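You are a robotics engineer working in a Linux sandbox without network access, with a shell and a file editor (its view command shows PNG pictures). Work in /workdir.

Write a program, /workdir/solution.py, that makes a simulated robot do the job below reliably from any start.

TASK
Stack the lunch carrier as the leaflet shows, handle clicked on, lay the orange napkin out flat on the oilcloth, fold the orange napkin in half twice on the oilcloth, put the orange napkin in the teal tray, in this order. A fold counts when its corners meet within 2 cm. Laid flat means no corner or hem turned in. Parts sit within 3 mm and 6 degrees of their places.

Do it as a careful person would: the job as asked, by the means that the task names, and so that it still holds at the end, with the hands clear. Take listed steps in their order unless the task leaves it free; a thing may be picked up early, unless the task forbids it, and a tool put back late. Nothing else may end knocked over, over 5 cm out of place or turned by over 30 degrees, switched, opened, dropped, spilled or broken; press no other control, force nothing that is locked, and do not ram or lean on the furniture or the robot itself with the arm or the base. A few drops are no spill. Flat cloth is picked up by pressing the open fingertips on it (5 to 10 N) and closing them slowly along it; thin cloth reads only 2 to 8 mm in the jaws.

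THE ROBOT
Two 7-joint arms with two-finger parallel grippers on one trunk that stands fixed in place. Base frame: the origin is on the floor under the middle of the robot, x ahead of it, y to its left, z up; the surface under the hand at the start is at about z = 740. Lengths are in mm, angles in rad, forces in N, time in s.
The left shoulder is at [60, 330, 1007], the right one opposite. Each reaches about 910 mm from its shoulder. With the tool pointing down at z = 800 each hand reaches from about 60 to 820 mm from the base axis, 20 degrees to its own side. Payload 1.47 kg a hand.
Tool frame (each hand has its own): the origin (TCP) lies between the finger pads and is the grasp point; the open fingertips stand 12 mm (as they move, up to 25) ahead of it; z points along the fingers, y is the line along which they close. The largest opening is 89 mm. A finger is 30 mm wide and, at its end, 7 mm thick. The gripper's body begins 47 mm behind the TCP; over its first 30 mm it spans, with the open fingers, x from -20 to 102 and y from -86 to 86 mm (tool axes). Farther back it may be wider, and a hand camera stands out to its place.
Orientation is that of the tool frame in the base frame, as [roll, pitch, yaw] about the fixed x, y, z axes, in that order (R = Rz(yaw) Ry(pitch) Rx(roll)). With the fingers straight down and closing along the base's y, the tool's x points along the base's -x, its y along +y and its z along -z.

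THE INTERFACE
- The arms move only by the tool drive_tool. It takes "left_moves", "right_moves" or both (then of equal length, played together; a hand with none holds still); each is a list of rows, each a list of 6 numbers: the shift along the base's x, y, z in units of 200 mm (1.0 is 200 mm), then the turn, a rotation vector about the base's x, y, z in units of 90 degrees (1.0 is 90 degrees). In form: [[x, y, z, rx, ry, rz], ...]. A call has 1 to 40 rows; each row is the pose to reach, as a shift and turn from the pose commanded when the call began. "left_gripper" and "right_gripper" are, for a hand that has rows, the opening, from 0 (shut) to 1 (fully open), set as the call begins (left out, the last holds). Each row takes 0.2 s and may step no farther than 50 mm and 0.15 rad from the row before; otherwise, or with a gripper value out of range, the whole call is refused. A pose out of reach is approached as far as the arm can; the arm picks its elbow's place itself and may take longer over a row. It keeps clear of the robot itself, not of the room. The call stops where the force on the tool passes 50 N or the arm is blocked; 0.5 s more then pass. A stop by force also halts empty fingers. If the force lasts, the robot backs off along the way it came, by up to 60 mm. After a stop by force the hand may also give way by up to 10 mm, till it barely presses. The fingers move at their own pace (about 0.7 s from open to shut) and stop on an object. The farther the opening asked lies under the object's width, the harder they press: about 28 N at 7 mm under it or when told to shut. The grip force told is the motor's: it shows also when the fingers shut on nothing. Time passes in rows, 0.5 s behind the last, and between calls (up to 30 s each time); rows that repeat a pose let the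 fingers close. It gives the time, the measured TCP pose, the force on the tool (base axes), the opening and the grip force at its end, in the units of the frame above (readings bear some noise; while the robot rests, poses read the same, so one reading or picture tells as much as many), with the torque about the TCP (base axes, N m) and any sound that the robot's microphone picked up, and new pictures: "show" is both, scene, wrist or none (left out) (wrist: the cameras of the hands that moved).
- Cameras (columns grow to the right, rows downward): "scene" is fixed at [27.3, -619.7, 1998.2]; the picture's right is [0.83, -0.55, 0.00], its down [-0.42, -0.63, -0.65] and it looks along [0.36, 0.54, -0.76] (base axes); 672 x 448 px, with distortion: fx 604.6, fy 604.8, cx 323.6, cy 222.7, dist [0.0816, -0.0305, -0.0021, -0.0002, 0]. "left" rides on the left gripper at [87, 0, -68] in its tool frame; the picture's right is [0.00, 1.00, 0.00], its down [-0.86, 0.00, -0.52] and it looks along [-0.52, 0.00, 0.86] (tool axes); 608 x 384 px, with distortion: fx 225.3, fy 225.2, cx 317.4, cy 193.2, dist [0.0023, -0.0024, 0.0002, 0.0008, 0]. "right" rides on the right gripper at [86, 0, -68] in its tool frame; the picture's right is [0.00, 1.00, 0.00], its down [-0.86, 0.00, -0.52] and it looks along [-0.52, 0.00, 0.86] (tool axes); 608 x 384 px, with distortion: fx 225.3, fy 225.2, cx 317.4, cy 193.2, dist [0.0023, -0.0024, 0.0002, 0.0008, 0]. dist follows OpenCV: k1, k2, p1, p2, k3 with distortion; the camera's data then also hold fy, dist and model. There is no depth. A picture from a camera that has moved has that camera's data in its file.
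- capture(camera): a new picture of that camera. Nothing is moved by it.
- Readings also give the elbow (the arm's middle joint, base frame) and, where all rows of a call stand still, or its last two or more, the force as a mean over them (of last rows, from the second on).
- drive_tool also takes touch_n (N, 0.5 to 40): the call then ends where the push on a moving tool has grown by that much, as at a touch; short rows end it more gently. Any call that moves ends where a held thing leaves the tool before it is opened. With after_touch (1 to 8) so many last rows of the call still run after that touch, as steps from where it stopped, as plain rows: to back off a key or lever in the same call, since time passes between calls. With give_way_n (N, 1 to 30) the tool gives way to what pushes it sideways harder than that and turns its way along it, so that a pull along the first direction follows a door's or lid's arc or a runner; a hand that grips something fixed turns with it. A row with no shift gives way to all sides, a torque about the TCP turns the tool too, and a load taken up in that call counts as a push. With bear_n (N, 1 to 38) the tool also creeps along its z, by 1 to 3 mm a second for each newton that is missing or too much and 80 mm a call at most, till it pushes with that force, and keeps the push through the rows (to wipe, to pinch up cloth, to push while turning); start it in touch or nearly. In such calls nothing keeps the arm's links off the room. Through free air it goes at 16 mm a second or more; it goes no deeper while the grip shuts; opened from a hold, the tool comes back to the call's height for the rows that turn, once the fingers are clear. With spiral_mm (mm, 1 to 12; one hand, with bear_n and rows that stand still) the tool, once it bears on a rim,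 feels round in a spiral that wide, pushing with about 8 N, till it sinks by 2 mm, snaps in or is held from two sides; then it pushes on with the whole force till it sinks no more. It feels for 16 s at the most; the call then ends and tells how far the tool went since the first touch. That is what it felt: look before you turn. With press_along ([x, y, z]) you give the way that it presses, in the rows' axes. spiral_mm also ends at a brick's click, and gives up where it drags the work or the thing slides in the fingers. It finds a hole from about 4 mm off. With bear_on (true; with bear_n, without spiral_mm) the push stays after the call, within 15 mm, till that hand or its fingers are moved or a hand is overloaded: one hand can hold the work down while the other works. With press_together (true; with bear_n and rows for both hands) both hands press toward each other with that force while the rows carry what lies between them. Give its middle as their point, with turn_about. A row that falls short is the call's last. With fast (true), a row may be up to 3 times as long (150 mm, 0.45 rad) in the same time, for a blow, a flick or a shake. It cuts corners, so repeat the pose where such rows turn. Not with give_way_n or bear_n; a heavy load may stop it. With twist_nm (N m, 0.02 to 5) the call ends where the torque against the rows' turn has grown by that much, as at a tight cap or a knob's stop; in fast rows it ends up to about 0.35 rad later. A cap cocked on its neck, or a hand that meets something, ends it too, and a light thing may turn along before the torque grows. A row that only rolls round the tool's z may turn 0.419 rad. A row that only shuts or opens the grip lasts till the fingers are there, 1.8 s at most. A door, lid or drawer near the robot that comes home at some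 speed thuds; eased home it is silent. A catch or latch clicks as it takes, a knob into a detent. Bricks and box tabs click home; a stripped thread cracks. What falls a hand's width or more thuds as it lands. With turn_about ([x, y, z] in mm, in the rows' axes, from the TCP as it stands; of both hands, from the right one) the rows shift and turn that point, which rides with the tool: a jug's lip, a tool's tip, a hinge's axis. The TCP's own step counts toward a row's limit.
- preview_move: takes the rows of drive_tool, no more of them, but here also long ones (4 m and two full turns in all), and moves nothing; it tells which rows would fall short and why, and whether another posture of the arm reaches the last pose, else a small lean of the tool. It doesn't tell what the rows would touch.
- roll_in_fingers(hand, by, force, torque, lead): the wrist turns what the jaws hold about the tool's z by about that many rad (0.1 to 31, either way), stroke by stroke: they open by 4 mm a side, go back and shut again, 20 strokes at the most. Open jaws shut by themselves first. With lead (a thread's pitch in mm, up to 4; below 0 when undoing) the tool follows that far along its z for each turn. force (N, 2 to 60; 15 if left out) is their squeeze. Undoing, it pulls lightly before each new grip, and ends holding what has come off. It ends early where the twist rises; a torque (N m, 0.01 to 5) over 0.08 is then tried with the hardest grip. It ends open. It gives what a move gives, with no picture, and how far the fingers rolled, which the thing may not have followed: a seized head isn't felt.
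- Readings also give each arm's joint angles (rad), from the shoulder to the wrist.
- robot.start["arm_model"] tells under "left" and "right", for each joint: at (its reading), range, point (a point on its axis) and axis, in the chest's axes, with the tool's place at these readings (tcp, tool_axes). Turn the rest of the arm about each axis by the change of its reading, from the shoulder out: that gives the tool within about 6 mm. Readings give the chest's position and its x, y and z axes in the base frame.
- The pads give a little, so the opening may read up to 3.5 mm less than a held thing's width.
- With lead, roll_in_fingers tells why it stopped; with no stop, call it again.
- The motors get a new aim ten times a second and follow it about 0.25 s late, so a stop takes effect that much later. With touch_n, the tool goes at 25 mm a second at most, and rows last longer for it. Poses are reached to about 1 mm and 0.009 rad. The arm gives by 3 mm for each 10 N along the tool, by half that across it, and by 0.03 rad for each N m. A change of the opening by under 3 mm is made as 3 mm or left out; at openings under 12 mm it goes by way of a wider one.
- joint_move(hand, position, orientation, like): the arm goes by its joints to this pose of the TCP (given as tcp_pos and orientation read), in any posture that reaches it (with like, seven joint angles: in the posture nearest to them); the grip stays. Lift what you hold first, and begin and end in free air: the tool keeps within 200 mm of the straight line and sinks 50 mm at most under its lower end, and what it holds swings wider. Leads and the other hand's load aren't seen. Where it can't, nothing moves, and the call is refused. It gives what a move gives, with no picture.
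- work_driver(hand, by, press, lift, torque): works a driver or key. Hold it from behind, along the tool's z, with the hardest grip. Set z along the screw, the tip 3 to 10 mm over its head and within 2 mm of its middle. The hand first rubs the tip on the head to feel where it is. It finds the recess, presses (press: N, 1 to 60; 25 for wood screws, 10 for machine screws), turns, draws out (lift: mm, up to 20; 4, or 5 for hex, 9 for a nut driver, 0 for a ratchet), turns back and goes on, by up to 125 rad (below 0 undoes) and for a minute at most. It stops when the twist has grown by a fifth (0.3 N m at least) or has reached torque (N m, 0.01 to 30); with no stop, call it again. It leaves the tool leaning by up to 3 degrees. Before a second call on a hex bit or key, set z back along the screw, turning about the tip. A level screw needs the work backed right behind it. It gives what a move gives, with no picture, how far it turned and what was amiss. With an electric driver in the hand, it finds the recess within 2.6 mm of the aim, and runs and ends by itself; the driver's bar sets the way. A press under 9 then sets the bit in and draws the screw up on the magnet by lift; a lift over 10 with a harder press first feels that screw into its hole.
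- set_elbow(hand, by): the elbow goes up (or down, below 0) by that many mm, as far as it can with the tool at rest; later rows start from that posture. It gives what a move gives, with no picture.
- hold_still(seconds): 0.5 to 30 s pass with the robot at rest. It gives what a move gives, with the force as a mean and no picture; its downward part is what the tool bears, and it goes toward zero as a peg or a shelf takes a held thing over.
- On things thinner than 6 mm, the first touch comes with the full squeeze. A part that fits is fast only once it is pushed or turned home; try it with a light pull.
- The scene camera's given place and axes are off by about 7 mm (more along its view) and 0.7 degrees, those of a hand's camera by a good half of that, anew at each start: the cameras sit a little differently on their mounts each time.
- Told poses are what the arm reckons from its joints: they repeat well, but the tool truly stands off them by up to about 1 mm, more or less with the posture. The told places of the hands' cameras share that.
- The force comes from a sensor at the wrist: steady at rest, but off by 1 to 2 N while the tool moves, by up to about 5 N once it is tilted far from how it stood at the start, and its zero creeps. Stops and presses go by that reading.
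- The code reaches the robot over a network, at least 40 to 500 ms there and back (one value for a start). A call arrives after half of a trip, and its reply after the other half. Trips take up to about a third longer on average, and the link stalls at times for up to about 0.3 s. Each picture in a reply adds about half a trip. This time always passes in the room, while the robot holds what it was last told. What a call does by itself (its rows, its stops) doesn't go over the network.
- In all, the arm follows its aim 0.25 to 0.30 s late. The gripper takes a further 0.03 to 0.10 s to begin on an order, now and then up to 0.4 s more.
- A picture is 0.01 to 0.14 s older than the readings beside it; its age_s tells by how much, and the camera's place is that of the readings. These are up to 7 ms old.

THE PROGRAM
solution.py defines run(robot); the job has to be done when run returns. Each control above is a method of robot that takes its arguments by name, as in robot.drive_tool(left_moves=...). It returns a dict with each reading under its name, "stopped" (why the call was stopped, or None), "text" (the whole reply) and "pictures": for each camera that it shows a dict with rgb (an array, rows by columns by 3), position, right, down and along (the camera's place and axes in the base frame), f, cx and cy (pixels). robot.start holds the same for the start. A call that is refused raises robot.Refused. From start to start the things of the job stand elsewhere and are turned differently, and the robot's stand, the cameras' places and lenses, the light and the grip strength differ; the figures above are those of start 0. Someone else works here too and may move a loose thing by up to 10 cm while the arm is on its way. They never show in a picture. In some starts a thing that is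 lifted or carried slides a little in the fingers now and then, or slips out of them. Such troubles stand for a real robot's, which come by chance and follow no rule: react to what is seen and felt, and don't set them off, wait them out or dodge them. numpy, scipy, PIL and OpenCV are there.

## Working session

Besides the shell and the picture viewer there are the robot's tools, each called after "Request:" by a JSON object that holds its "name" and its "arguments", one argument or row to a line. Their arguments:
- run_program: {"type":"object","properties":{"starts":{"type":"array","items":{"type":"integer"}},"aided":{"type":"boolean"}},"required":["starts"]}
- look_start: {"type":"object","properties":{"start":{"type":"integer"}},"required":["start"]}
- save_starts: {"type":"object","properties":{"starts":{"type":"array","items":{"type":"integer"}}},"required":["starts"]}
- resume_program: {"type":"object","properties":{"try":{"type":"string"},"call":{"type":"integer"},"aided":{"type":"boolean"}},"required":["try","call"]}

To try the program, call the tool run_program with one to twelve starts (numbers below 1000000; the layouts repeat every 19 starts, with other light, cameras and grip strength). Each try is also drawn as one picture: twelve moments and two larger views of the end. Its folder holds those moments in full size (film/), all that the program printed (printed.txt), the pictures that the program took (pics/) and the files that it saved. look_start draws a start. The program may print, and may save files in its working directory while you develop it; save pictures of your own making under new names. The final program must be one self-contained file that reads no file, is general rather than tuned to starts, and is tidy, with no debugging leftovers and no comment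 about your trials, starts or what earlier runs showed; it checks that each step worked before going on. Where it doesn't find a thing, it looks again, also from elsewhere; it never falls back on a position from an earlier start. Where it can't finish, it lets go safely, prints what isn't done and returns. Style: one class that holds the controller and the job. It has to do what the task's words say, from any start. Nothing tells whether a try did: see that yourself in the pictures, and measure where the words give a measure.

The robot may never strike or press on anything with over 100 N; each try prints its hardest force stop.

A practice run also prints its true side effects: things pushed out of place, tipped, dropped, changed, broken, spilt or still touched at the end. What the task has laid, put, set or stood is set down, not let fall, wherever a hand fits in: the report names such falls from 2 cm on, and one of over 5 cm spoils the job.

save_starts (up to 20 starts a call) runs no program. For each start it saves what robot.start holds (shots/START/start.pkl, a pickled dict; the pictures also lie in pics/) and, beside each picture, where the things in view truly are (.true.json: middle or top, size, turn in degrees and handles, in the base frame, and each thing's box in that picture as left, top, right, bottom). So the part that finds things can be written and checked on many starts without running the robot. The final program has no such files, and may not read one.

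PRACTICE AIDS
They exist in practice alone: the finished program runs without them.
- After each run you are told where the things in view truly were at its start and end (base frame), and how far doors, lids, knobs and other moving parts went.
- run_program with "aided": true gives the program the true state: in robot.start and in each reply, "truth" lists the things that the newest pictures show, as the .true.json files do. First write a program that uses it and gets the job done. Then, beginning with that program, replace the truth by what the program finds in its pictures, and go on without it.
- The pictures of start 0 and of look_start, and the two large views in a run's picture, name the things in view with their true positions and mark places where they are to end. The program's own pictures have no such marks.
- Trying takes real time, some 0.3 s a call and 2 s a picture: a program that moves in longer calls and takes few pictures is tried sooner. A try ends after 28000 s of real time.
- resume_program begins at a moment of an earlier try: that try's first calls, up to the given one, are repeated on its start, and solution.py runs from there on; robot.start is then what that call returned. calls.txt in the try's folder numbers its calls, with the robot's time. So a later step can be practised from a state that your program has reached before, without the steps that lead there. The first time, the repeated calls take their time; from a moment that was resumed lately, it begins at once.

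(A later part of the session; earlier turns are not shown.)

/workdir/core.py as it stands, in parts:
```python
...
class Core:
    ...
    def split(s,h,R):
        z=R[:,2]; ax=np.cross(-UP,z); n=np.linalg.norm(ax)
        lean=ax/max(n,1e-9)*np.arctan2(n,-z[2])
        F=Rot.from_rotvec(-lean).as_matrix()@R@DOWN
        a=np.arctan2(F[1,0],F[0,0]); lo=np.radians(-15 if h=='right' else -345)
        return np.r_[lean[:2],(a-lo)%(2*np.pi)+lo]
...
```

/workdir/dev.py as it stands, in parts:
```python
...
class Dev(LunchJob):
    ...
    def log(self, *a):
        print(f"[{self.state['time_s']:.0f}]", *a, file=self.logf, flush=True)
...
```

```bash
cd /workdir && cat src/20_camera.py src/40_parts.py
```

```text
    # ---------------------------------------------------------------- pictures

    def make_view(self, hand, picture):
        left, _, right = np.linalg.svd(np.column_stack([picture["right"], picture["down"], picture["along"]]))
        told = vec(*picture["position"]), left @ right
        view = SimpleNamespace(
            hand=hand, told=told, pose=nudged(told, self.mount[hand]), tool=self.pose(hand), gap=self.gap(hand),
            image=cv2.GaussianBlur(picture["rgb"].astype(np.float32), (0, 0), 0.7), dist=vec(*picture["dist"]),
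            matrix=np.array([[picture["f"], 0, picture["cx"]], [0, picture["fy"], picture["cy"]], [0, 0, 1.0]]))
        view.free = self.beside_fingers(view)
        return view

    def look(self, hand):
        return self.make_view(hand, self.robot.capture(camera=hand)["pictures"][hand])

    def lookout(self, hand, target, height, rotation):
        """Tool pose at a height from which the hand's camera looks at a target, as nearly as the arm can."""
        eye, along = rotation @ CAMERA_PLACE, rotation @ CAMERA_ALONG
        return self.within_reach(hand, (target + along * (height + eye[2] - target[2]) / along[2] - eye, rotation))

    def look_at(self, hand, target, height, rotation, **options):
        self.travel(hand, self.lookout(hand, target, height, rotation), **options)
        return self.look(hand)

    @staticmethod
    def project(view, points):
        q = (points - view.pose[0]) @ view.pose[1]
        x, y = (np.clip(q[..., k] / np.maximum(q[..., 2], 1e-3), -2.5, 2.5) for k in (0, 1))
        k1, k2, p1, p2 = view.dist[:4]
        r2 = x * x + y * y
        radial = 1 + k1 * r2 + k2 * r2 * r2
        bent = np.stack([x * radial + 2 * p1 * x * y + p2 * (r2 + 2 * x * x),
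                         y * radial + 2 * p2 * x * y + p1 * (r2 + 2 * y * y)], -1)
        return bent * np.diag(view.matrix)[:2] + view.matrix[:2, 2]

    @staticmethod
    def rays(view, pixels):
        flat = cv2.undistortPoints(np.asarray(pixels, float).reshape(-1, 1, 2), view.matrix, view.dist)[:, 0]
        return unit(np.column_stack([flat, np.ones(len(flat))]) @ view.pose[1].T)

    def on_level(self, view, pixels, z):
        rays = self.rays(view, pixels)
        return view.pose[0] + rays * ((z - view.pose[0][2]) / np.minimum(rays[:, 2:], -1e-3))

    @staticmethod
    def pick(image, pixels):
        """Values of an image at pixels of any array shape; zero outside it."""
        flat = pixels.reshape(-1, 2).astype(np.float32)
        padded = np.pad(flat, ((0, -len(flat) % 256), (0, 0))).reshape(-1, 256, 2)
        values = cv2.remap(image, padded, None, cv2.INTER_LINEAR).reshape(-1, *image.shape[2:])
        return values[:len(flat)].reshape(pixels.shape[:-1] + image.shape[2:])

    def colours(self, view, points):
        """The colours seen toward points, and which of these are in the picture and clear of the fingers."""
        pixels = self.project(view, points)
        return self.pick(view.image, pixels), self.pick(view.free, pixels) > 0.99

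    def gripper_boxes(self, gap):
        """Rough boxes round the fingers and their links, as (x, y, z) ranges in the tool frame."""
        tip, inner = self.tip_length(gap), gap / 2
        boxes = [((-45, 45), (-55, 55), (-240, -88))]
        for side in (1, -1):
            boxes += [((-16, 16), (side * inner, side * (inner + 8)), (tip - 22, tip)),
                      ((-16, 16), (side * inner, side * (inner + 14)), (tip - 45, tip - 22)),
                      ((-20, 20), (side * (inner - 4), side * (inner + 24)), (tip - 62, tip - 45)),
                      ((-20, 20), (0, side * (inner + 42)), (-88, tip - 62))]
        return boxes

    @lru_cache
    def hand_model(self, gap):
        """Boxes round the gripper and its camera, and points all through them."""
        boxes = self.gripper_boxes(gap) + [((70, 103), (-16, 16), (-88, -47)), ((30, 90), (-12, 12), (-130, -80))]
        return np.array(boxes), np.vstack([box_corners(*(np.linspace(a, b, max(int(abs(b - a) / 18), 1) + 2) for a, b in box))
                                           for box in boxes])

    def beside_fingers(self, view):
        """Mask of the part of a hand's picture that its own gripper leaves free."""
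        free = np.ones(view.image.shape[:2], np.uint8)
        for box in self.gripper_boxes(view.gap)[1:] + [((-37, 37), (-40, 40), (-80, -76))]:
            corners = self.project(view, apply(view.tool, box_corners(*box)))
            cv2.fillConvexPoly(free, cv2.convexHull(corners.astype(np.int32)), 0)
        free[-30:] = 0
        return cv2.erode(free, np.ones((7, 7), np.uint8), borderValue=0).astype(np.float32)

    @staticmethod
    def tints(colours):
        """Log ratios of red and of blue to green, and log brightness."""
        log = np.log(colours + 8)
        return log[..., 0] - log[..., 1], log[..., 2] - log[..., 1], log[..., 1]

    def top_view(self, view, z):
        """A level over the table as a grid of spots 2 mm apart, their colours and which of them are in view."""
        spots = grid(np.arange(280, 900, 2), np.arange(-460, 800, 2), z)
        return (spots, *self.colours(view, spots))

    @staticmethod
    def blobs(mask, least):
        """The connected patches of a mask with at least so many cells, the largest first."""
        labels = ndimage.label(ndimage.binary_opening(mask))[0]
        sizes = np.bincount(labels.ravel())
        return [labels == k for k in np.argsort(-sizes) if k and sizes[k] >= least]

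    # ---------------------------------------------------------------- the oilcloth, and the cameras' mounts

    def yellow(self, colours):
        red, blue, light = self.tints(colours)
        return (red > -0.12) & (red < 0.26) & (blue < -0.55 - red) & (light > 4.0)

    def find_dots(self, view):
        """Centres of the oilcloth's dots in a picture."""
        ground = cv2.medianBlur(view.image.astype(np.uint8), 13).astype(np.float32)
        red, blue, _ = self.tints(ground)
        inside = ndimage.binary_erosion((abs(red - 0.07) < 0.22) & (blue < -0.4) & (view.free > 0), iterations=6)
        rise = view.image[..., 2] - ground[..., 2]
        dots = []
        for v, u in zip(*np.nonzero(inside & (rise > 12) & (rise == ndimage.maximum_filter(rise, 9)))):
            patch = rise[v - 6:v + 7, u - 6:u + 7] - 0.4 * rise[v, u]
            labels = ndimage.label(patch > 0)[0]
            blob = labels == labels[6, 6]
            if blob[1:-1, 1:-1].sum() == blob.sum():
                dots.append(vec(u - 6, v - 6) + ndimage.center_of_mass(blob * patch)[::-1])
        return np.array(dots)

    def camera_from_dots(self, view):
        """The camera's pose in the frame of the dot lattice, and the cells of the dots; None if they are too few."""
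        dots = self.find_dots(view)
        if len(dots) < 20:
            return None
        spots = self.on_level(view, dots, TABLE)
        links = (spots[:, None] - spots[None]).reshape(-1, 3)
        links = links[abs(norm(links) - DOT_PITCH.mean()) < 5]
        angle = np.degrees(np.angle(np.sum((links[:, 0] + 1j * links[:, 1]) ** 4))) / 4
        results = []
        for yaw in (angle, angle + 90):
            seed = spots[np.argmin(norm(spots - np.median(spots, 0)))]
            trial = SimpleNamespace(**vars(view))
            trial.pose = chain(inverse((seed, turn(UP, yaw))), view.pose)
            for radius, tolerance in ((100, 9), (150, 6), (400, 5), (400, 1.5)):
                flat = self.on_level(trial, dots, 0)[:, :2]
                cells = np.round(flat / DOT_PITCH)
                good = (norm(flat) < radius) & (norm(flat - cells * DOT_PITCH) < tolerance)
                if good.sum() < 8:
                    break
                points, start = np.column_stack([cells * DOT_PITCH, 0 * cells[:, 0]])[good], trial.pose

                def misfit(change):
                    trial.pose = nudged(start, change)
                    return (self.project(trial, points) - dots[good]).ravel()

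                fit = least_squares(misfit, np.zeros(6), loss="cauchy", f_scale=0.4, x_scale="jac")
                trial.pose = nudged(start, fit.x)
            else:
                results.append((np.median(abs(fit.fun)) * len(dots) / good.sum(), good.sum(), trial.pose, cells[good]))
        best = min(results, key=lambda result: result[0], default=None)
        return best[2:] if best and best[0] < 0.4 and best[1] >= 18 else None

    def solve_mounts(self, sightings):
        """Fit both cameras' mounting errors and the oilcloth's pose to (view, camera pose on the lattice, cells)."""
        def lattice(view, seen, mount):
            return chain(nudged(view.told, mount), inverse(seen))

        def mounts(x):
            return {LEFT: x[:6], RIGHT: x[6:12]}

        def misfit(x):
            errors = [x[:12] / np.tile([10, 10, 10, 0.03, 0.03, 0.03], 2)]
            for view, seen, _ in sightings:
                eye = nudged(view.told, mounts(x)[view.hand])
                tilt = Rotation.from_matrix(turn(UP, -x[14]) @ eye[1] @ seen[1].T)
                half_turn = turn(UP, 180 * round(tilt.magnitude() / np.pi))
                offset = turn(UP, -x[14]) @ (eye[0] - vec(x[12], x[13], TABLE)) - half_turn @ seen[0]
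                errors += [np.r_[wrap(offset[:2], DOT_PITCH), offset[2]] / 0.6,
                           (tilt * Rotation.from_matrix(half_turn)).as_rotvec() / 0.001]
            return np.concatenate(errors)

        first = lattice(*sightings[0][:2], np.zeros(6))
        x = np.r_[np.zeros(12), first[0][:2], wrap(heading(first[1][:, 0]), 180)]
        x = least_squares(misfit, x, loss="soft_l1", f_scale=2, x_scale="jac").x
        self.mount = mounts(x)
        frame = vec(x[12], x[13], TABLE), turn(UP, x[14])
        cells = np.vstack([
            np.round(apply(chain(inverse(frame), lattice(view, seen, self.mount[view.hand])),
                           np.column_stack([own * DOT_PITCH, 0 * own[:, 0]]))[:, :2] / DOT_PITCH)
            for view, seen, own in sightings])
        middle = [max(range(-8, 9), key=lambda k: np.sum(abs(column - k) <= 4)) for column in cells.T]
        self.oilcloth = apply(frame, np.r_[middle * DOT_PITCH, 0]), frame[1]

    def calibrate(self):
        """Find the oilcloth and learn from its dots how the cameras sit on the hands."""
        self.move_both({hand: [(at_height(self.pose(hand)[0], SAFE_HEIGHT + 30), facing(180))] for hand in OTHER},
                       {hand: 0 for hand in OTHER})
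        for target in (vec(540, 300, TABLE), vec(540, 100, TABLE), vec(540, 520, TABLE)):
            spots, colours, seen = self.top_view(self.look_at(LEFT, target, 1060, facing(180, 20)), TABLE)
            cloth = self.blobs(self.yellow(colours) & seen, 10000)
            if cloth:
                break
        else:
            raise RuntimeError("the oilcloth wasn't found")
        middle, sightings = spots[cloth[0]].mean(0), []
        for hand, views in CALIBRATION_VIEWS.items():
            for x, y, yaw, pitch in views:
                view = self.look_at(hand, middle + (x, y, 0), SAFE_HEIGHT, facing(yaw, pitch))
                seen = self.camera_from_dots(view)
                if seen:
                    sightings.append((view, *seen))
                if sum(sighting[0].hand == hand for sighting in sightings) == 3:
                    break
            if hand == LEFT:
                self.park(hand)
        if {sighting[0].hand for sighting in sightings} != {LEFT, RIGHT}:
            raise RuntimeError("the oilcloth's dots couldn't be made out")
        self.solve_mounts(sightings)

    # ---------------------------------------------------------------- finding the parts

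    def tiers(self):
        return min(len(self.stack), 3)

    def carrier_edges(self):
        """The edges that show the carrier's turn, those of its round top, and the height of its body."""
        level = TIER * (self.tiers() - 1)
        marks = bar_edges(HANDLE_FOOT) if HANDLE in self.stack else rod_edges(level + 45.6 if level else 20)
        if LID not in self.stack:
            top = [rim_edges(level)]
        else:
            top = [disc_edges(level + TIER)] + [knob_edges(level + TIER)] * (HANDLE not in self.stack)
        return marks, np.vstack(top), level + POT_HEIGHT - 2

    def shape_of(self, name):
        if name != CARRIER:
            return SHAPES[name]
        marks, top, height = self.carrier_edges()
        return shape(marks, top, SOCKET.edges, body_height=height)

    def past_load(self, view):
        """The view without the part of it that the hand's load hides."""
        held = self.held[view.hand]
        if not held:
            return view
        free = np.ones_like(view.free)
        for corners in BULK[held.name]:
            pixels = self.project(view, apply(chain(view.tool, held.pose), corners))
            cv2.fillConvexPoly(free, cv2.convexHull(pixels.astype(np.int32)), 0)
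        return SimpleNamespace(**{**vars(view), "free": view.free * cv2.erode(free, np.ones((9, 9)))})

    @staticmethod
    def ring_mean(feature, inner, outer):
        """Mean of a top view's feature over a ring round each spot."""
        radius = norm(grid(np.arange(-70, 71, 2), np.arange(-70, 71, 2), 0))
        ring = (radius >= inner) & (radius <= outer)
        return cv2.filter2D(feature.astype(np.float32), -1, ring / ring.sum(), borderType=cv2.BORDER_CONSTANT)

    @staticmethod
    def peaks(spots, score, least):
        cells = (score > least) & (score == ndimage.maximum_filter(score, 25))
        return spots[cells][np.argsort(-score[cells])][:6]

    def spot_rim(self, view, name, foot):
        """An open pot standing at a height, found by its dark rim and told from the others by what is in it."""
        spots, colours, seen = self.top_view(view, foot + 52)
        light = np.log(colours[..., 0] + 8)
        groove = np.clip((ndimage.grey_closing(light, 7) - light) / 0.3, 0, 1) * seen
        score = (self.ring_mean(groove, 52, 55) - self.ring_mean(groove, 60, 64) / 2) / np.maximum(
            self.ring_mean(seen, 52, 55), 0.6)
        for centre in self.peaks(spots, score, 0.35):
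            food = seen & (norm(spots - centre) < 25)
            if food.sum() < 40:
                continue
            red, blue, _ = self.tints(np.median(colours[food], 0))
            if name == (YELLOW if red < 0.16 else RED if red + blue > 0.2 else CARRIER):
                pose = self.fit_shape([view], (at_height(centre, foot), np.eye(3)), RIM)
                if self.support([view], pose, RIM) > 0.6:
                    return pose
        return None

    def spot_lid(self, view, foot=TABLE):
        spots, colours, seen = self.top_view(view, foot + 8)
        red, blue, light = self.tints(colours)
        pale = (abs(red) < 0.14) & (blue > -0.32) & (light > 4.3) & seen
        share = [self.ring_mean(pale, *ring) / np.maximum(self.ring_mean(seen, *ring), 0.5)
                 for ring in ((34, 52), (60, 68))]
        for centre in self.peaks(spots, share[0] - share[1] / 2, 0.6):
            outline = DISC if HANDLE in self.stack else SHAPES[LID]
            pose = self.fit_shape([view], (at_height(centre, foot), np.eye(3)), outline, spans=(8, 5, 3, 2))
            knob, visible = self.colours(view, apply(pose, 28 * UP))
            dark = visible and knob[1] < 0.65 * np.median(colours[seen & (norm(spots - centre) < 45), 1])
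            knobbed = HANDLE in self.stack or dark and self.support([view], pose, KNOB, 2.5) > 0.6
            if knobbed and self.support([view], pose, outline) > 0.6:
                return pose
        return None

    def spot_pot(self, view, name):
        pose = self.spot_rim(view, name, TABLE)
        return pose and self.best_turn([view], pose, EARS, np.arange(0, 180, 1.5))

    def spot_carrier(self, view):
        level = TIER * (self.tiers() - 1)
        if LID in self.stack:
            top = self.spot_lid(view, TABLE + level + TIER)
        else:
            top = self.spot_rim(view, self.stack[-1], TABLE + level)
        if not top:
            return None
        known = self.parts.get(CARRIER, top)[1]
        whole = self.shape_of(CARRIER)
        pose = self.best_turn([view], (at_height(top[0], TABLE), known), whole, np.arange(-90, 90, 1.5))
        pose = self.fit_shape([view], pose, whole, spans=(3, 2))
        if self.edge_hits(view, pose, shape(self.carrier_edges()[0], body_height=whole.body_height), 1).weight.sum() < 30:
            return None
        sides = [pose, (pose[0], pose[1] @ turn(UP, 180))]
        marks = [self.socket_mark(view, side, whole.body_height) for side in sides]
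        if CARRIER in self.parts or max(marks) > 0.25:
            return sides[int(marks[1] > marks[0] + 0.25)]
        return None

    def strips(self, view, z, matches, length):
        """Middle and heading of each narrow patch of about this length whose tints match."""
        spots, colours, seen = self.top_view(view, z)
        red, blue, _ = self.tints(colours)
        wood = seen & (red > 0.08) & (red < 0.36) & (blue > -0.62) & (blue < -0.28)
        if not wood.any():
            return
        for blob in self.blobs(matches(red - np.median(red[wood]), blue - np.median(blue[wood])) & seen, length):
            points = spots[blob] - spots[blob].mean(0)
            along, across = np.linalg.svd(points, full_matrices=False)[2][:2]
            ends = np.percentile(points @ along, (0, 100))
            if 0.9 < np.ptp(ends) / length < 1.25 and np.ptp(points @ across) < 40:
                yield spots[blob].mean(0) + along * ends.mean(), heading(along)

    def spot_handle(self, view):
        """The handle, standing on its caps or lying on either side."""
        def reddish(red, blue):
            return (red > 0.06) & (red < 0.42) & (red + blue > 0.12)

        for middle, yaw in self.strips(view, TABLE + 18, reddish, 154):
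            options = []
            for roll, height in ((0, 22), (90, 9), (-90, 9)):
                rotation = turn(UP, yaw) @ turn(X, roll)
                pose = at_height(middle, TABLE + height) - 22 * rotation[:, 2], rotation
                pose = self.fit_shape([view], pose, BAR, self.lying(pose), (8, 5, 3, 2))
                caps = self.colours(view, apply(pose, box_corners((-71, -65, 65, 71), [0], (4, 7, 10))) + 5 * UP)
                red, blue, _ = self.tints(caps[0])
                shine = np.mean((red < 0.15) & (blue > -0.3) & caps[1]) if roll else 0.45
                if self.support([view], pose, BAR, 1.5) > 0.55:
                    options.append((shine, roll, pose))
            if options:
                return max(options)[2]
        return None

    def spot_spoon(self, view):
        for middle, yaw in self.strips(view, TABLE + 6, lambda red, blue: (red < -0.4) & (blue < 0.1), 86):
            for along in (toward(yaw), -toward(yaw)):
                pose = at_height(middle - 43 * along, TABLE + 6), axes(along, np.cross(UP, along))
                bowl, seen = self.colours(view, apply(pose, box_corners((-9, 9), [0], (116, 128, 140))))
                red, blue, _ = self.tints(bowl)
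                if np.mean((abs(red) < 0.15) & (blue > -0.3) & seen) > 0.6:
                    return self.fit_shape([view], pose, SHAPES[SPOON], self.lying(pose))
        return None

    @staticmethod
    def lying(pose):
        """How far a part that rests on the table in this pose may be off, along and about its own axes."""
        upright = abs(pose[1][2]) > 0.7
        return np.r_[np.where(upright, 0.3, 20), np.where(upright, 10, 0.02)]

    def socket_mark(self, view, pose, body_height):
        """How clearly the socket's dark mouth shows where a pose of the carrier has it."""
        hits = self.edge_hits(view, pose, shape(SOCKET.edges, body_height=body_height), 1.5)
        return np.quantile(hits.weight, 0.3)

    def spot(self, name, view):
        """Look for a part anywhere in a picture and note its pose; returns whether it was found."""
        finders = {CARRIER: self.spot_carrier, LID: self.spot_lid, HANDLE: self.spot_handle, SPOON: self.spot_spoon}
        pose = finders[name](view) if name in finders else self.spot_pot(view, name)
        if pose:
            self.parts[name] = self.fit_shape([view], pose, self.shape_of(name), self.lying(pose), (3, 2, 1.5))
        return bool(pose)

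    def track(self, name, view, least=0.58):
        """Refine a part's pose from a picture; returns whether it is still about where it was."""
        view, outline = self.past_load(view), self.shape_of(name)
        pose = self.fit_shape([view], self.parts[name], outline, np.minimum(self.lying(self.parts[name]), 2))
        there = self.support([view], pose, outline) > least
        if there:
            self.parts[name] = pose
        return there

    def notice(self, name, view):
        """Note a part's new place if a picture happens to show that it has been moved."""
        known = self.parts[name]
        if self.spot(name, view) and norm(self.parts[name][0] - known[0]) < 5:
            self.parts[name] = known

    def glance(self, name, hand, places):
        """Look for a part at each (x, y, yaw of the camera) till it is found; returns whether it was."""
        self.clear_for(hand)
        return any(self.spot(name, self.look_at(hand, vec(x, y, TABLE), 1040, facing(yaw, 20), gap=0))
                   for x, y, yaw in places)

    def around(self, name):
        """Places to look at so that a part shows beside the fingers, from several sides."""
        return [(*(self.parts[name][0] + 60 * toward(yaw))[:2], yaw) for yaw in (180, 120, 240)]

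    def search(self, name, hand=RIGHT):
        """Look for a part where it was last seen, then all over the table."""
        if not self.glance(name, hand, (self.around(name) if name in self.parts else []) + SEARCH_VIEWS):
            raise RuntimeError(f"the {name} wasn't found")
```

```bash
cd /workdir && cat lg; J=1 W=210 ./lg 077_start55 205 265 | head -90; python - <<'E'
import pickle
s=pickle.load(open('shots/0/start.pkl','rb'))
for h in ('left','right'):
    m=s['arm_model'][h]
    print(h,[j['range'] for j in (m['joints'] if 'joints' in m else m)] if not isinstance(m,str) else m)
E
```

```text
#!/bin/bash
# lg run from to
grep -v "text: \(left\|right\) joints allow a turn about the tool's z of: \[[-0-9., ]*\]\( | right joints.*\]\)\?$" runs/$1/log.txt | awk -v a=${2:-0} -v b=${3:-99999} '{t=substr($1,2)+0} t>=a&&t<=b' | sed -e 's/  */ /g' -e 's/\[ /[/g' $( [ -z "$J" ] && echo '-e s/.j.\[.*$//' ) | cut -c1-${W:-200}
[206] gauge_handle/travel l 16 [519.8 -30.9 1109.9] F [0.1 0. 0.4] gap 0.0 j [0.316 0.216 0.496 1.464 -0.326 1.290 0.853] q [-3.104, -0.001, -0.461]
[206] LOOK 025 left line_up/<lambda>/gauge_handle
[206] gauge handle [0.8 0.1 -0. ] [-0. -0. 0.1] support 0.95
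[211] park/travel l 14 [419.7 480. 1025.3] F [0.2 -0.4 0.6] gap 0.0 j [-0.141 -0.305 -0.223 2.176 -0.068 1.265 -0.337] q [3.14, -0.003, -0.0]
[211] track carrier True [563.6 -30.8 739.9] 89.5 support 0.77 seen 66/140
[212] lower/lower r 3 [544.8 -64. 958.6] F [0.4 0.4 -1.7] gap 16.0 j [1.761 0.998 -0.942 2.386 1.000 -0.894 1.930] q [-1.216, 1.217, -1.213]
[214] lower/lower r 3 [545.7 -63.7 940.5] F [1. 0.8 -0.2] gap 16.0 {'touch_n': 4} STOP the force on the tool changed by as much as was asked; the j [1.724 1.051 -0.895 2.360 1.023 -0.922 1.963] q [-1.204, 1.213
[216] let_go/set_gap r 2 [544.8 -64.3 940.6] F [0.2 0.8 -0.8] gap 30.0 j [1.728 1.042 -0.899 2.367 1.018 -0.916 1.958] q [-1.214, 1.215, -1.214]
[218] put_on/let_go r 3 [484.8 -63.5 940.8] F [0.2 0.3 -1.1] gap 30.0 j [1.890 0.979 -0.860 2.485 1.173 -0.949 1.899] q [-1.214, 1.215, -1.214]
[224] look_at/travel r 26 [523.4 -31.2 1039.4] F [0. -0.1 -0.3] gap 0.0 j [0.621 0.625 0.113 0.951 2.847 -1.309 -2.396] q [-3.092, 0.002, -0.54]
[224] LOOK 026 right glance/<genexpr>/look_at
[224] spot carrier True [564.7 -30.7 740. ] 89.4 [-0. -0. 1.]
[227] look_at/travel r 3 [524.4 -30.4 1039.8] F [0.1 0.2 0.3] gap 0.0 j [0.623 0.634 0.113 0.935 2.845 -1.316 -2.396] q [-3.093, 0.003, -0.541]
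[227] LOOK 027 right glance/<genexpr>/look_at
[227] spot carrier True [564.5 -30.8 740.1] 89.4 [-0. -0. 1.]
[227] preview False right hand would fall short: row 7, 8, 9, 10, 11, 12, 13, 14, 15, 16, 17, 18, 19, 20 (row 7: joint 6 at its end (1 is at the shoulder); short by 2.0 mm and 0.052 rad; another posture of the 
[227] preview False right hand would fall short: row 6, 7, 8, 9, 10, 11, 12, 13, 14, 15, 16 (row 6: joint 6 at its end (1 is at the shoulder); short by 5.0 mm and 0.105 rad; another posture of the arm reaches t
[233] click_handle/travel r 20 [536.1 -31.1 1027.2] F [0. -0.1 0. ] gap 0.0 j [0.585 0.942 0.180 0.431 2.857 -1.581 -0.922] q [-2.088, 2.097, -0.239]
[233] text: right hand out of reach, approached as far as the arm can: row 14 (row 14: joint 6 at its end (1 is at the shoulder); short by 3.0 mm and 0.122 rad)
[235] click_handle/travel r 22 [536. -32.6 1024.5] F [0.1 0.1 -0.1] gap 0.0 j [0.583 0.955 0.182 0.419 2.854 -1.592 -0.689] q [-1.823, 2.324, -0.207]
[235] text: right hand out of reach, approached as far as the arm can: row 3 (row 3: joint 6 at its end (1 is at the shoulder); short by 3.0 mm and 0.122 rad)
[237] rearrange right [0.6 1. 0.2 0.4 2.9 -1.6 -0.7] [0.1 0.8 0.9 1. 2.5 -1.2 -0.5]
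[239] attempt/click_handle r 21 [581. -72.6 974.7] F [-0.6 -0.1 1.9] gap 0.0 {'touch_n': 5} STOP the force on the tool changed by as much as was asked; the j [0.108 0.815 0.826 1.000 2.491 -1.241 -0.410] q [-1.
[239] text: stops so far: 1, the hardest at 61 N
[242] click_handle/set_gap r 12 [579.2 -71.7 973.2] F [-4.5 -2.8 35.1] gap 1.1 {'bear_n': 36, 'press_along': [0, 0, -1]} j [0.093 0.791 0.827 1.054 2.487 -1.204 -0.391] q [-1.6, 2.333, -0.059]
[242] text: stops so far: 1, the hardest at 61 N
[246] attempt/click_handle r 21 [572. -53.4 963.4] F [0.1 -0.2 -0.1] gap 0.0 j [0.360 1.075 0.744 0.466 2.478 -1.531 0.862] q [0.286, 2.985, 0.164]
[246] text: right hand out of reach, approached as far as the arm can: row 13 (row 13: joint 6 at its end (1 is at the shoulder); short by 3.0 mm and 0.122 rad) | stops so far: 1, the hardest at 61 N
[248] attempt/click_handle r 3 [568.9 -51.9 964.8] F [0.6 -0.1 0. ] gap 0.0 j [0.405 1.114 0.766 0.379 2.417 -1.580 1.023] q [0.536, 2.95, 0.142]
[248] text: right hand out of reach, approached as far as the arm can: row 2 (row 2: joint 6 at its end (1 is at the shoulder); short by 2.0 mm and 0.052 rad) | stops so far: 1, the hardest at 61 N
[248] preview False right hand would fall short: row 1, 2, 3, 4, 5, 6, 7, 8, 9, 10, 11, 12, 13 (row 1: joint 6 at its end (1 is at the shoulder); short by 30.0 mm and 0.0 rad; another posture of the arm reaches
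[248] preview False right hand would fall short: row 1, 2, 3, 4, 5, 6, 7, 8, 9, 10, 11, 12, 13, 14, 15, 16, 17, 18, 19, 20, 21, 22 (row 1: joint 6 at its end (1 is at the shoulder); short by 30.0 mm and 0.0 rad
[251] click_handle/travel r 15 [566.2 -52.6 974.9] F [0.2 0.2 0. ] gap 0.0 j [0.349 1.066 0.876 0.490 2.340 -1.567 1.079] q [0.535, 2.948, 0.147]
[251] text: right hand out of reach, approached as far as the arm can: row 1 (row 1: joint 6 at its end (1 is at the shoulder); short by 30.0 mm and 0.0 rad) | stops so far: 1, the hardest at 61 N
[256] rearrange right [0.3 1.1 0.9 0.5 2.3 -1.6 1.1] [-0.1 0.4 0.6 1.6 -0.2 1.3 -0.9]
[258] attempt/click_handle r 4 [563.6 -75.9 966.9] F [0.1 0. 0. ] gap 0.0 {'touch_n': 5} j [-0.066 0.377 0.639 1.632 -0.236 1.208 -0.934] q [-2.236, -2.205, -0.005]
[258] text: stops so far: 1, the hardest at 61 N
[258] TROUBLE the handle isn't where it was seen
[263] look_at/travel r 18 [524.7 -31. 1040.4] F [0.3 -0.1 0. ] gap 0.0 j [0.115 0.042 0.539 1.881 -0.279 0.962 0.780] q [-3.094, -0.003, -0.541]
[263] text: stops so far: 1, the hardest at 61 N
[263] LOOK 028 right glance/<genexpr>/look_at
[263] spot carrier True [552.5 -14.8 740.1] 79.2 [-0. -0. 1.]Traceback (most recent call last):
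  File "<stdin>", line 5, in <module>
TypeError: string indices must be integers, not 'str'
```

```bash
cd /workdir && cat dev.py x_full.py x_h1.py build.py fk.py
```

```text
# ======================================================== development hooks
import pickle, time, traceback
np.set_printoptions(precision=1, suppress=True, linewidth=170)
class Dev(LunchJob):
    count = 0
    def __init__(self, robot):
        super().__init__(robot); self.logf = open('log.txt', 'w'); self.T = {}; self.calls = 0; self.tag = ''
        self.note_truth(robot.start)
        if MEM:
            import base64
            m, st = pickle.loads(base64.b64decode(MEM)); vars(self).update(m); self.state = {**st, **robot.start}; self.count = 0
    def note_truth(self, r):
        self.T.update({t['name']: t for t in r.get('truth') or []})
    def log(self, *a):
        print(f"[{self.state['time_s']:.0f}]", *a, file=self.logf, flush=True)
    def memory(self):
        return {k: v for k, v in vars(self).items() if k not in ('robot', 'state', 'logf') and not callable(v)}
    def look(self, hand):
        r = self.robot.capture(camera=hand); self.note_truth(r); pic = r['pictures'][hand]
        who = '/'.join(f.name for f in traceback.extract_stack()[-4:-1])
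        pickle.dump(dict(pic=pic, hand=hand, who=who, memory=self.memory(), truth=r.get('truth'), state={k: v for k, v in self.state.items() if k not in ('pictures', 'text', 'truth')}), open(f'shot_{self.count:03d}.pkl', 'wb'))
        self.log(f'LOOK {self.count:03d}', hand, who); self.count += 1
        return self.make_view(hand, pic)
    def scene(self):
        r = self.robot.capture(camera='scene'); self.note_truth(r); return r
    def drive(self, **a):
        s = super().drive(**a); t = self.state
        who = '/'.join([f.name for f in traceback.extract_stack()[:-1] if f.name not in ('move', 'move_both', 'go', 'drive')][-2:])
        for h in (LEFT, RIGHT):
            if h + '_moves' in a:
                self.log(who, h[0], len(a[h + '_moves']), self.pose(h)[0], 'F', self.force(h), 'gap', self.gap(h), {k: v for k, v in a.items() if not k.endswith(('moves', 'gripper'))} or '', 'STOP ' + s.split('hand):')[-1][:60] if s else '', 'j', '[' + ' '.join('%.3f' % a for a in t[h + '_joint angles']) + ']', 'q', np.array(Rotation.from_matrix(self.pose(h)[1]).as_rotvec()).round(3).tolist())
        extra = [l for l in t['text'].splitlines() if not l.startswith(('time_s', 'left_', 'right_', 'chest', 'left joints allow', 'right joints allow', 'stopped in row'))]
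        if extra: self.log('   text:', ' | '.join(extra)[:400])
        return s
    def can_follow(self, goals, other_way=False):
        ok = super().can_follow(goals, other_way)
        if not ok or len(goals) > 1: self.log('   preview', ok, self.kind, self.preview[:330].replace('\n', ' | '))
        return ok
    def rearrange(self, hand, pose):
        a = np.array(self.state[hand + '_joint angles']); super().rearrange(hand, pose); self.log('   rearrange', hand, a, np.array(self.state[hand + '_joint angles']))
    def gauge(self, hand, views, freedom):
        h = self.held[hand]; old = h.pose
        try: super().gauge(hand, views, freedom)
        finally:
            d = chain(inverse(old), h.pose); self.log('   gauge', h.name, d[0], np.degrees(Rotation.from_matrix(d[1]).as_rotvec()), 'support %.2f' % self.support(views, chain(self.pose(hand), h.pose), SHAPES[h.name], 2))
    def spot(self, name, view):
        ok = super().spot(name, view); p = self.parts.get(name)
        self.log('   spot', name, ok, *((p[0], '%.1f' % heading(p[1][:, 0]), p[1][:, 2]) if ok else ()))
        return ok
    def tell(self, *names):
        for n in names:
            t = self.T.get(n); print(n, t and (t.get('centre'), t.get('yaw'), t.get('tilt'), t.get('foot_top_z')))
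    def track(self, name, view, *a):
        ok = super().track(name, view, *a); p = self.parts[name]; v = self.past_load(view); o = self.shape_of(name)
        self.log('   track', name, ok, p[0], '%.1f' % heading(p[1][:, 0]), 'support %.2f seen %d/%d' % (self.support([v], p, o), self.trace(v, p, o)[3].sum(), len(o.edges)))
        return ok
    def guard(self, *steps):
        try:
            for step in steps: step()
        except RuntimeError as e:
            print('FAIL', e); self.log('FAIL', e)
    def nap(self, tag='', hand=None, say=True):
        if hand: self.look(hand)
        else: self.scene()
        t = self.T['orange napkin']; c = np.array(t['own_corners'])
        line = f"{tag} {c.astype(int).tolist()} open {t['lies_open']} top {t['top_z']:.0f} gaps {self.gap(LEFT)} {self.gap(RIGHT)}".replace(', ', ',')
        self.log('NAP', line)
        if say: print(line)
        return c
    def cheat(self):
        self.scene(); self.oilcloth = vec(*self.T['oilcloth']['top']), np.eye(3)
    def props(self):
        """obstacles from the truth, as if the carrier were finished"""
        self.scene()
        for n, t in ((CARRIER, 'lunch carrier'), (RED, 'red lunch pot'), (YELLOW, 'yellow lunch pot')):
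            self.parts[n] = at_height(self.T[t]['centre'], TABLE), turn(UP, self.T[t]['yaw'] + 180)
        self.stack = [CARRIER, RED, YELLOW, LID, HANDLE, SPOON]
    note = ''; kind = ''
    def rub(self, slides, start, stop, force):
        super().rub(slides, start, stop, force)
        if stop == 0: self.note += ''.join(f" {h[0]}{self.gap(h)}/{np.degrees(np.arcsin(norm(self.tilt(self.pose(h))))):.0f}" for h in slides)
    def record(self, tag):
        self.scene(); t = self.T['orange napkin']; c = np.array(t['own_corners'])
        self.log('REC', tag, '|', self.kind, '|', self.note, '| open', t['lies_open'], 'top %.0f' % t['top_z'], 'sides', norm(c - np.roll(c, -1, 0)).astype(int).tolist(), '| shot', self.count)
    def attempt(self, step):
        try: return step()
        except (RuntimeError, self.robot.Refused) as e:
            self.note += ' !' + str(e)[:60]; self.log('TROUBLE', e)
            if self.loud: print('Trouble', e)
    loud = True
    def gaps_between(self, tag):
        self.scene(); t = self.T['orange napkin']; c = np.array(t['own_corners'])
        d = sorted(int(norm(a - b)) for a, b in combinations(c, 2))
        line = f"{tag} {self.note} d {d} top {t['top_z']:.0f} open {t['lies_open']} {(c - self.oilcloth[0]).astype(int).tolist()}".replace(', ', ',')
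        self.log('FOLD', line); self.note = ''; return line
def run(robot):
    j=Dev(robot); j.loud=False; out=[]; n=[0]
    def wrap_step(name,k):
        f=getattr(j,name)
        def g(c):
            if j.state['time_s']>LIMIT: raise KeyboardInterrupt
            j.note=''; j.kind=name
            try: j.attempt(lambda:f(c))
            finally:
                if k is None: n[0]+=1; j.record(f'{n[0]}')
                else:
                    bad='!'*('!' in j.note); j.gaps_between(name); p=np.array(j.T['orange napkin']['own_corners']); d=sorted(norm(a-b) for a,b in combinations(p,2))[k]
                    out.append(f"{f'@{n[0]} '*(k==1)}{name[-3:]}:{d:.0f}{bad}"); n[0]=0
        setattr(j,name,g)
    if robot.start.get('truth'):
        for name,k in (('spread',None),('fold_first',1),('fold_second',5),('put_in_tray',5)): wrap_step(name,k)
    pr=j.progress
    def progress(c):
        r=pr(c); s=j.sheet(c); q=j.corners(c)
        j.log('SEEN',r,'share %.2f'%c.share,'flaw',s and round(s.flaw,1),norm(q-np.roll(q,1,0)),'shot',j.count-1); return r
    j.progress=progress
    sc=j.stack_carrier
    def stack(): sc(); out.append(f"carrier@{j.state['time_s']:.0f}{j.note}")
    j.stack_carrier=stack
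    try: j.run()
    except KeyboardInterrupt: out.append(f'TIME @{n[0]}')
    except Exception as e: j.log('CRASH',traceback.format_exc()); out.append('crash '+repr(e)[:80])
    print(*out)
LIMIT=1400
def run(robot):
    j=Dev(robot); j.loud=True; out=[]
    g=j.gauge
    def gauge(hand,views,freedom):
        old=j.held[hand].pose
        try: g(hand,views,freedom)
        finally:
            if j.held[hand].name==HANDLE:
                t=j.T['carrier handle']; p=chain(j.pose(hand),j.held[hand].pose); d=chain(inverse(old),j.held[hand].pose)
                print('gauge',hand[0],'chg',d[0],np.degrees(Rotation.from_matrix(d[1]).as_rotvec()),'err',apply(p,15*UP)-t['centre'],'yaw %.1f'%wrap(heading(p[1][:,0])-t['yaw'],180),'sup',['%.2f'%j.support([v],p,BAR,1.5) for v in views])
    j.gauge=gauge
    lo=j.lower
    def lower(hand,a,b):
        r=lo(hand,a,b)
        if j.held[hand].name==HANDLE: print('lower %.1f'%r)
        return r
    j.lower=lower
    if int(robot.start['left_tcp_pos'][0])%2==0:
        bg=j.best_grasp; n=[0]
        def best(name,c,gap,planned):
            if name==HANDLE and j.parts[HANDLE][1][2,2]>.7 and n[0]<2: c=[x for x in c if x[0][1][1,2]>0.35]; print('lean'); n[0]+=1
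            return bg(name,c,gap,planned)
        j.best_grasp=best
    def stop(): raise RuntimeError('stop; clicked %s'%j.clicked)
    j.put_spoon=lambda:None; j.spoon_is_in=lambda:True; ach=j.achieve
    j.achieve=lambda lack,*a: stop() if 'spoon' in lack else ach(lack,*a)
    j.run()
import glob,sys,pickle,base64
s=''.join(open(f).read() for f in sorted(glob.glob('src/*.py')))
open('job.py','w').write(s)
mem='MEM=None\n'
if len(sys.argv)>2:
    run,n=sys.argv[2],int(sys.argv[3]); sh=pickle.load(open(f'runs/{run}/shot_{n:03d}.pkl','rb'))
    mem='MEM=%r\n'%base64.b64encode(pickle.dumps((sh['memory'],sh['state'])))
    t=sh['state']['time_s']; print([l.strip() for l in open(f'runs/{run}/calls.txt') if 'capture' in l and 0<=float(l.split()[1])-t<3], sh['who'])
if len(sys.argv)>1: s+='\n'+open('dev.py').read()+mem+open(sys.argv[1]).read()
open('solution.py','w').write(s)
from off import *
import re
st=pickle.load(open('shots/0/start.pkl','rb')); M=st['arm_model']
def fk(h,a):
    js=[dict(point=p,axis=a,at=t) for p,a,t in zip(M[h]['point'],M[h]['axis'],M[h]['at'])]; T=(np.zeros(3),np.eye(3)); pts=[]; ax=[]
    for q,x in zip(js,a):
        p=vec(*q['point']); pts.append(apply(T,p)); ax.append(T[1]@vec(*q['axis'])); R=turn(vec(*q['axis']),np.degrees(x-q['at'])); T=chain(T,(p-R@p,R))
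    return np.array(pts+[apply(T,vec(*M[h]['tcp']))])+(0,0,1007), np.array(ax)
def joints(run):
    cur={}
    for l in open(f'runs/{run}/log.txt'):
        m=re.match(r'\[(\d+)\] (\S+) ([lr]) .* j \[([^]]*)\]',l)
        if m:
            cur[LEFT if m[3]=='l' else RIGHT]=[float(x) for x in m[4].split()]
            yield int(m[1]),m[2],m[3],dict(cur),l
```

```bash
cd /workdir && python - <<'E'
import pickle,glob,numpy as np
s=pickle.load(open('shots/0/start.pkl','rb'))
for h in ('left','right'):
    m=s['arm_model'][h]
    print(h,m['range'])
E
python - <<'E'
# posture statistics over recent runs: rows falling short, flipped wrists, rearranges
import glob,re,collections
cnt=collections.Counter()
for f in sorted(glob.glob('/workdir/runs/0[67]*_start*/log.txt')):
    last=None
    for l in open(f):
        m=re.match(r'\[(\d+)\] (\S+) ([lr]) .* j \[([^]]*)\]',l)
        if m:
            j=[float(x) for x in m[4].split()]; last=m[2]+' '+m[3]
            if j[5]<0: cnt['j6neg '+last]+=1
            if abs(j[4])>2: cnt['j5big '+last]+=1
        if 'out of reach' in l: cnt['short '+str(last)+' '+re.sub(r'\d+','',l.split('(row')[1])[:30]]+=1
        if 'rearrange' in l[:25]: cnt['rearr '+str(last)]+=1
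for k,v in sorted(cnt.items()): print(v,k)
E
```

```text
left [[-3.05433, 3.05433], [-2.02458, 2.05949], [-3.05433, 3.05433], [-0.05236, 3.15905], [-3.05433, 3.05433], [-1.65806, 3.10669], [-3.05433, 3.05433]]
right [[-3.05433, 3.05433], [-2.02458, 2.05949], [-3.05433, 3.05433], [-0.05236, 3.15905], [-3.05433, 3.05433], [-1.65806, 3.10669], [-3.05433, 3.05433]]
3 j5big attempt/click_handle r
3 j5big carry/follow_steps l
1 j5big click_handle/set_gap r
7 j5big click_handle/travel r
2 j5big lay/follow_steps l
2 j5big lay/touch_down l
5 j5big let_go/set_gap r
6 j5big line_up/travel r
2 j5big look_at/travel l
8 j5big look_at/travel r
10 j5big lower/lower r
3 j5big lower/settle r
1 j5big park/travel r
2 j5big put_on/feel_in r
2 j5big put_on/let_go r
4 j5big release/follow_steps l
18 j5big rub/press l
1 j5big touch_down/follow_steps l
3 j6neg attempt/click_handle r
5 j6neg carry/follow_steps l
1 j6neg click_handle/set_gap r
7 j6neg click_handle/travel r
1 j6neg hand_over_spoon/set_gap r
3 j6neg lay/follow_steps l
2 j6neg lay/touch_down l
3 j6neg lay/touch_down r
3 j6neg lay_in_tray/unclamp l
5 j6neg let_go/set_gap r
9 j6neg line_up/travel r
2 j6neg look_at/travel l
8 j6neg look_at/travel r
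8 j6neg lower/lower r
1 j6neg park/travel r
1 j6neg put_in_tray/lay_in_tray l
1 j6neg put_on/feel_in r
5 j6neg put_on/let_go r
2 j6neg put_on/lower r
6 j6neg release/follow_steps l
17 j6neg rub/press l
12 j6neg rub/press r
2 j6neg touch_down/follow_steps l
1 j6neg touch_down/follow_steps r
4 rearr click_handle/travel r
64 rearr look_at/travel l
1 rearr park/travel l
47 rearr park/travel r
1 short <lambda>/put_in_tray l  : the arm would meet the robo
2 short attempt/click_handle r  : joint  at its end ( is at t
6 short click_handle/travel r  : joint  at its end ( is at t
1 short click_handle/travel r  : the arm is stretched; short
1 short lay/follow_steps l  : joint ,  at its end ( is at
1 short look_at/travel r  : joint  at its end ( is at t
1 short touch_down/follow_steps r  : the arm would meet the othe
```

```bash
cd /workdir && python - <<'E'
import glob,re,collections
for f in sorted(glob.glob('/workdir/runs/0[67]*_start*/log.txt')):
    prev={}; show=0
    for l in open(f):
        m=re.match(r'\[(\d+)\] (\S+) ([lr]) \d+ (\[[^]]*\]).* j \[([^]]*)\]',l)
        if m:
            j=[float(x) for x in m[5].split()]; bad=abs(j[4])>2
            if bad!=prev.get(m[3],(False,))[0]:
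                print(f.split('/')[-2],m[1],m[2],m[3],re.sub(' +',' ',m[4]),np.round(j,1) if 0 else [round(x,1) for x in j],'<-',prev.get(m[3],(0,0))[1])
            prev[m[3]]=(bad,[round(x,1) for x in j])
        if 'out of reach' in l and '077' not in f: print('   ',f.split('/')[-2],l[:260].strip())
E
```

```text
    064_start41 [572]    text: left hand out of reach, approached as far as the arm can: row 2 (row 2: the arm would meet the robot's body; short by 3.0 mm and 0.0 rad)
067_start50 237 line_up/travel r [513.6 56.1 964.6] [0.7, 0.3, 0.3, 2.2, -2.1, 1.4, 1.0] <- [0.3, 0.8, 0.2, 1.5, -0.1, 0.9, 0.4]
067_start50 240 put_on/lower r [507.5 58.5 958.6] [0.8, 0.4, 0.3, 2.1, -1.9, 1.5, 1.0] <- [0.7, 0.3, 0.3, 2.2, -2.1, 1.4, 1.0]
067_start51 1144 lay/touch_down l [547.8 147.5 768.2] [-0.2, 0.4, 0.5, 2.3, -2.1, 0.5, 2.3] <- [-0.2, 0.4, 0.5, 2.3, -2.0, 0.4, 2.2]
067_start51 1157 release/follow_steps l [ 547.1 147.2 1004.8] [-0.1, -0.2, 0.4, 2.4, -0.6, 0.3, 0.9] <- [-0.2, 0.4, 0.5, 2.3, -2.1, 0.5, 2.3]
067_start51 1163 touch_down/follow_steps l [547.1 148.8 788.6] [-0.4, 0.5, 0.9, 2.3, -2.1, 0.7, 2.3] <- [0.1, -0.6, -0.0, 2.3, -0.0, 1.1, 0.1]
067_start51 1178 release/follow_steps l [ 547.4 149.2 1004.6] [-0.3, -0.3, 0.7, 2.4, -0.7, 0.3, 1.1] <- [-0.4, 0.6, 0.8, 2.3, -2.2, 0.7, 2.3]
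067_start53 597 carry/follow_steps l [529.2 227.7 836.5] [-1.0, 0.3, 1.2, 2.5, -2.8, 0.3, 3.0] <- [-0.2, 0.6, 0.8, 2.2, -2.0, 0.8, 2.3]
067_start53 623 touch_down/follow_steps l [513. 292.2 786.1] [-0.3, 0.3, 0.4, 2.3, -0.2, 0.6, 1.9] <- [-1.6, -0.6, 1.1, 1.8, -2.5, -1.4, 2.6]
    067_start54 [1173]    text: left hand out of reach, approached as far as the arm can: row 4 (row 4: joint 1, 6 at its end (1 is at the shoulder); short by 7.0 mm and 0.0 rad)
067_start54 1179 look_at/travel l [ 388.4 316. 1100.5] [-1.6, -0.8, 0.9, 2.0, -2.4, -1.5, 2.3] <- [-2.3, -0.3, 1.4, 2.5, -1.6, -1.3, 1.7]
067_start54 1190 touch_down/follow_steps l [480.7 317.7 786.6] [-0.3, 0.2, 0.3, 2.4, -0.1, 0.6, 1.8] <- [-1.6, -0.8, 0.9, 2.0, -2.4, -1.5, 2.3]
067_start55 459 look_at/travel r [ 522.9 -32.1 1040.1] [0.6, 0.6, 0.1, 1.0, 2.9, -1.3, -2.4] <- [1.9, 1.0, -0.8, 2.5, 1.2, -1.0, 1.9]
    067_start55 [463]    text: right hand out of reach, approached as far as the arm can: row 4 (row 4: joint 6 at its end (1 is at the shoulder); short by 5.0 mm and 0.087 rad)
    067_start58 [475]    text: left hand out of reach, approached as far as the arm can: row 14 (row 14: the arm would meet the other arm; short by 3.0 mm and 0.07 rad) | right hand out of reach, approached as far as the arm can: row 14 (row 14: the arm would meet the other a
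076_start70 354 line_up/travel r [548.2 41.6 965.8] [0.1, 0.6, 0.9, 2.2, -2.3, 1.6, -2.3] <- [-1.0, 0.4, 1.9, 2.2, -1.4, 1.0, -0.8]
076_start70 370 look_at/travel r [ 506.4 25.1 1023.5] [-0.6, 0.4, 1.7, 2.1, -1.5, 1.1, -0.4] <- [0.2, 0.6, 0.9, 2.3, -2.2, 1.7, -2.2]
077_start50 186 line_up/travel r [513. 56.2 965.3] [0.9, 0.3, 0.1, 2.2, -2.1, 1.3, 1.0] <- [0.4, 0.7, -0.0, 1.5, 0.0, 0.9, 0.5]
077_start50 204 put_on/let_go r [452.8 51.2 935.7] [1.0, 0.3, 0.2, 2.3, -2.0, 1.4, 1.1] <- [0.9, 0.4, 0.1, 2.2, -2.1, 1.3, 1.1]
077_start51 175 look_at/travel r [ 525.3 3.2 1039.7] [0.7, 0.8, 0.2, 0.6, 2.7, -1.5, -2.4] <- [2.2, 1.4, -1.1, 2.2, 1.8, -0.4, 1.6]
077_start51 186 attempt/click_handle r [565.5 2.1 973.1] [0.6, 0.5, -0.0, 1.4, 0.0, 1.3, -0.9] <- [0.6, 1.0, 0.4, 0.4, 2.5, -1.6, -1.8]
077_start52 200 line_up/travel r [545.2 69.7 965.4] [1.1, 0.4, -0.1, 2.1, -2.1, 1.2, 1.0] <- [0.5, 0.7, -0.2, 1.5, 0.1, 0.9, 0.3]
077_start52 214 put_on/let_go r [483.1 65.7 941.4] [1.2, 0.4, -0.1, 2.2, -2.0, 1.3, 1.1] <- [1.1, 0.4, -0.1, 2.1, -2.1, 1.2, 1.1]
077_start55 224 look_at/travel r [ 523.4 -31.2 1039.4] [0.6, 0.6, 0.1, 1.0, 2.8, -1.3, -2.4] <- [1.9, 1.0, -0.9, 2.5, 1.2, -0.9, 1.9]
077_start55 258 attempt/click_handle r [563.6 -75.9 966.9] [-0.1, 0.4, 0.6, 1.6, -0.2, 1.2, -0.9] <- [0.3, 1.1, 0.9, 0.5, 2.3, -1.6, 1.1]
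077_start59 223 line_up/travel r [540.3 3.4 965.2] [0.9, 0.3, 0.1, 2.3, -2.1, 1.3, -2.1] <- [0.5, 0.1, 0.0, 2.0, -1.0, 0.5, -1.2]
077_start59 236 put_on/let_go r [480.1 9. 939.8] [0.9, 0.3, 0.1, 2.4, -2.0, 1.4, -2.0] <- [0.9, 0.4, 0.1, 2.3, -2.1, 1.3, -2.0]
077_start66 163 line_up/travel r [548.4 12.5 965.2] [-0.1, 0.5, 1.0, 2.3, -2.4, 1.4, 0.9] <- [-0.3, 0.8, 0.8, 1.7, -0.7, 0.9, 0.7]
077_start66 186 look_at/travel r [ 524.7 49.5 1039.8] [-0.1, 0.4, 1.1, 1.6, -0.7, 1.2, 1.1] <- [-0.1, 0.4, 1.1, 2.5, -2.3, 1.6, 1.0]
077_start70 222 look_at/travel r [ 523.2 -2.6 1040. ] [0.6, 0.7, 0.2, 0.8, 2.8, -1.4, -2.3] <- [2.1, 1.3, -1.0, 2.3, 1.6, -0.6, 1.7]
077_start70 235 attempt/click_handle r [562.9 -0.4 972.5] [0.6, 0.5, 0.0, 1.4, -0.0, 1.3, -0.9] <- [0.7, 0.9, 0.2, 0.5, 2.8, -1.5, -1.5]
```

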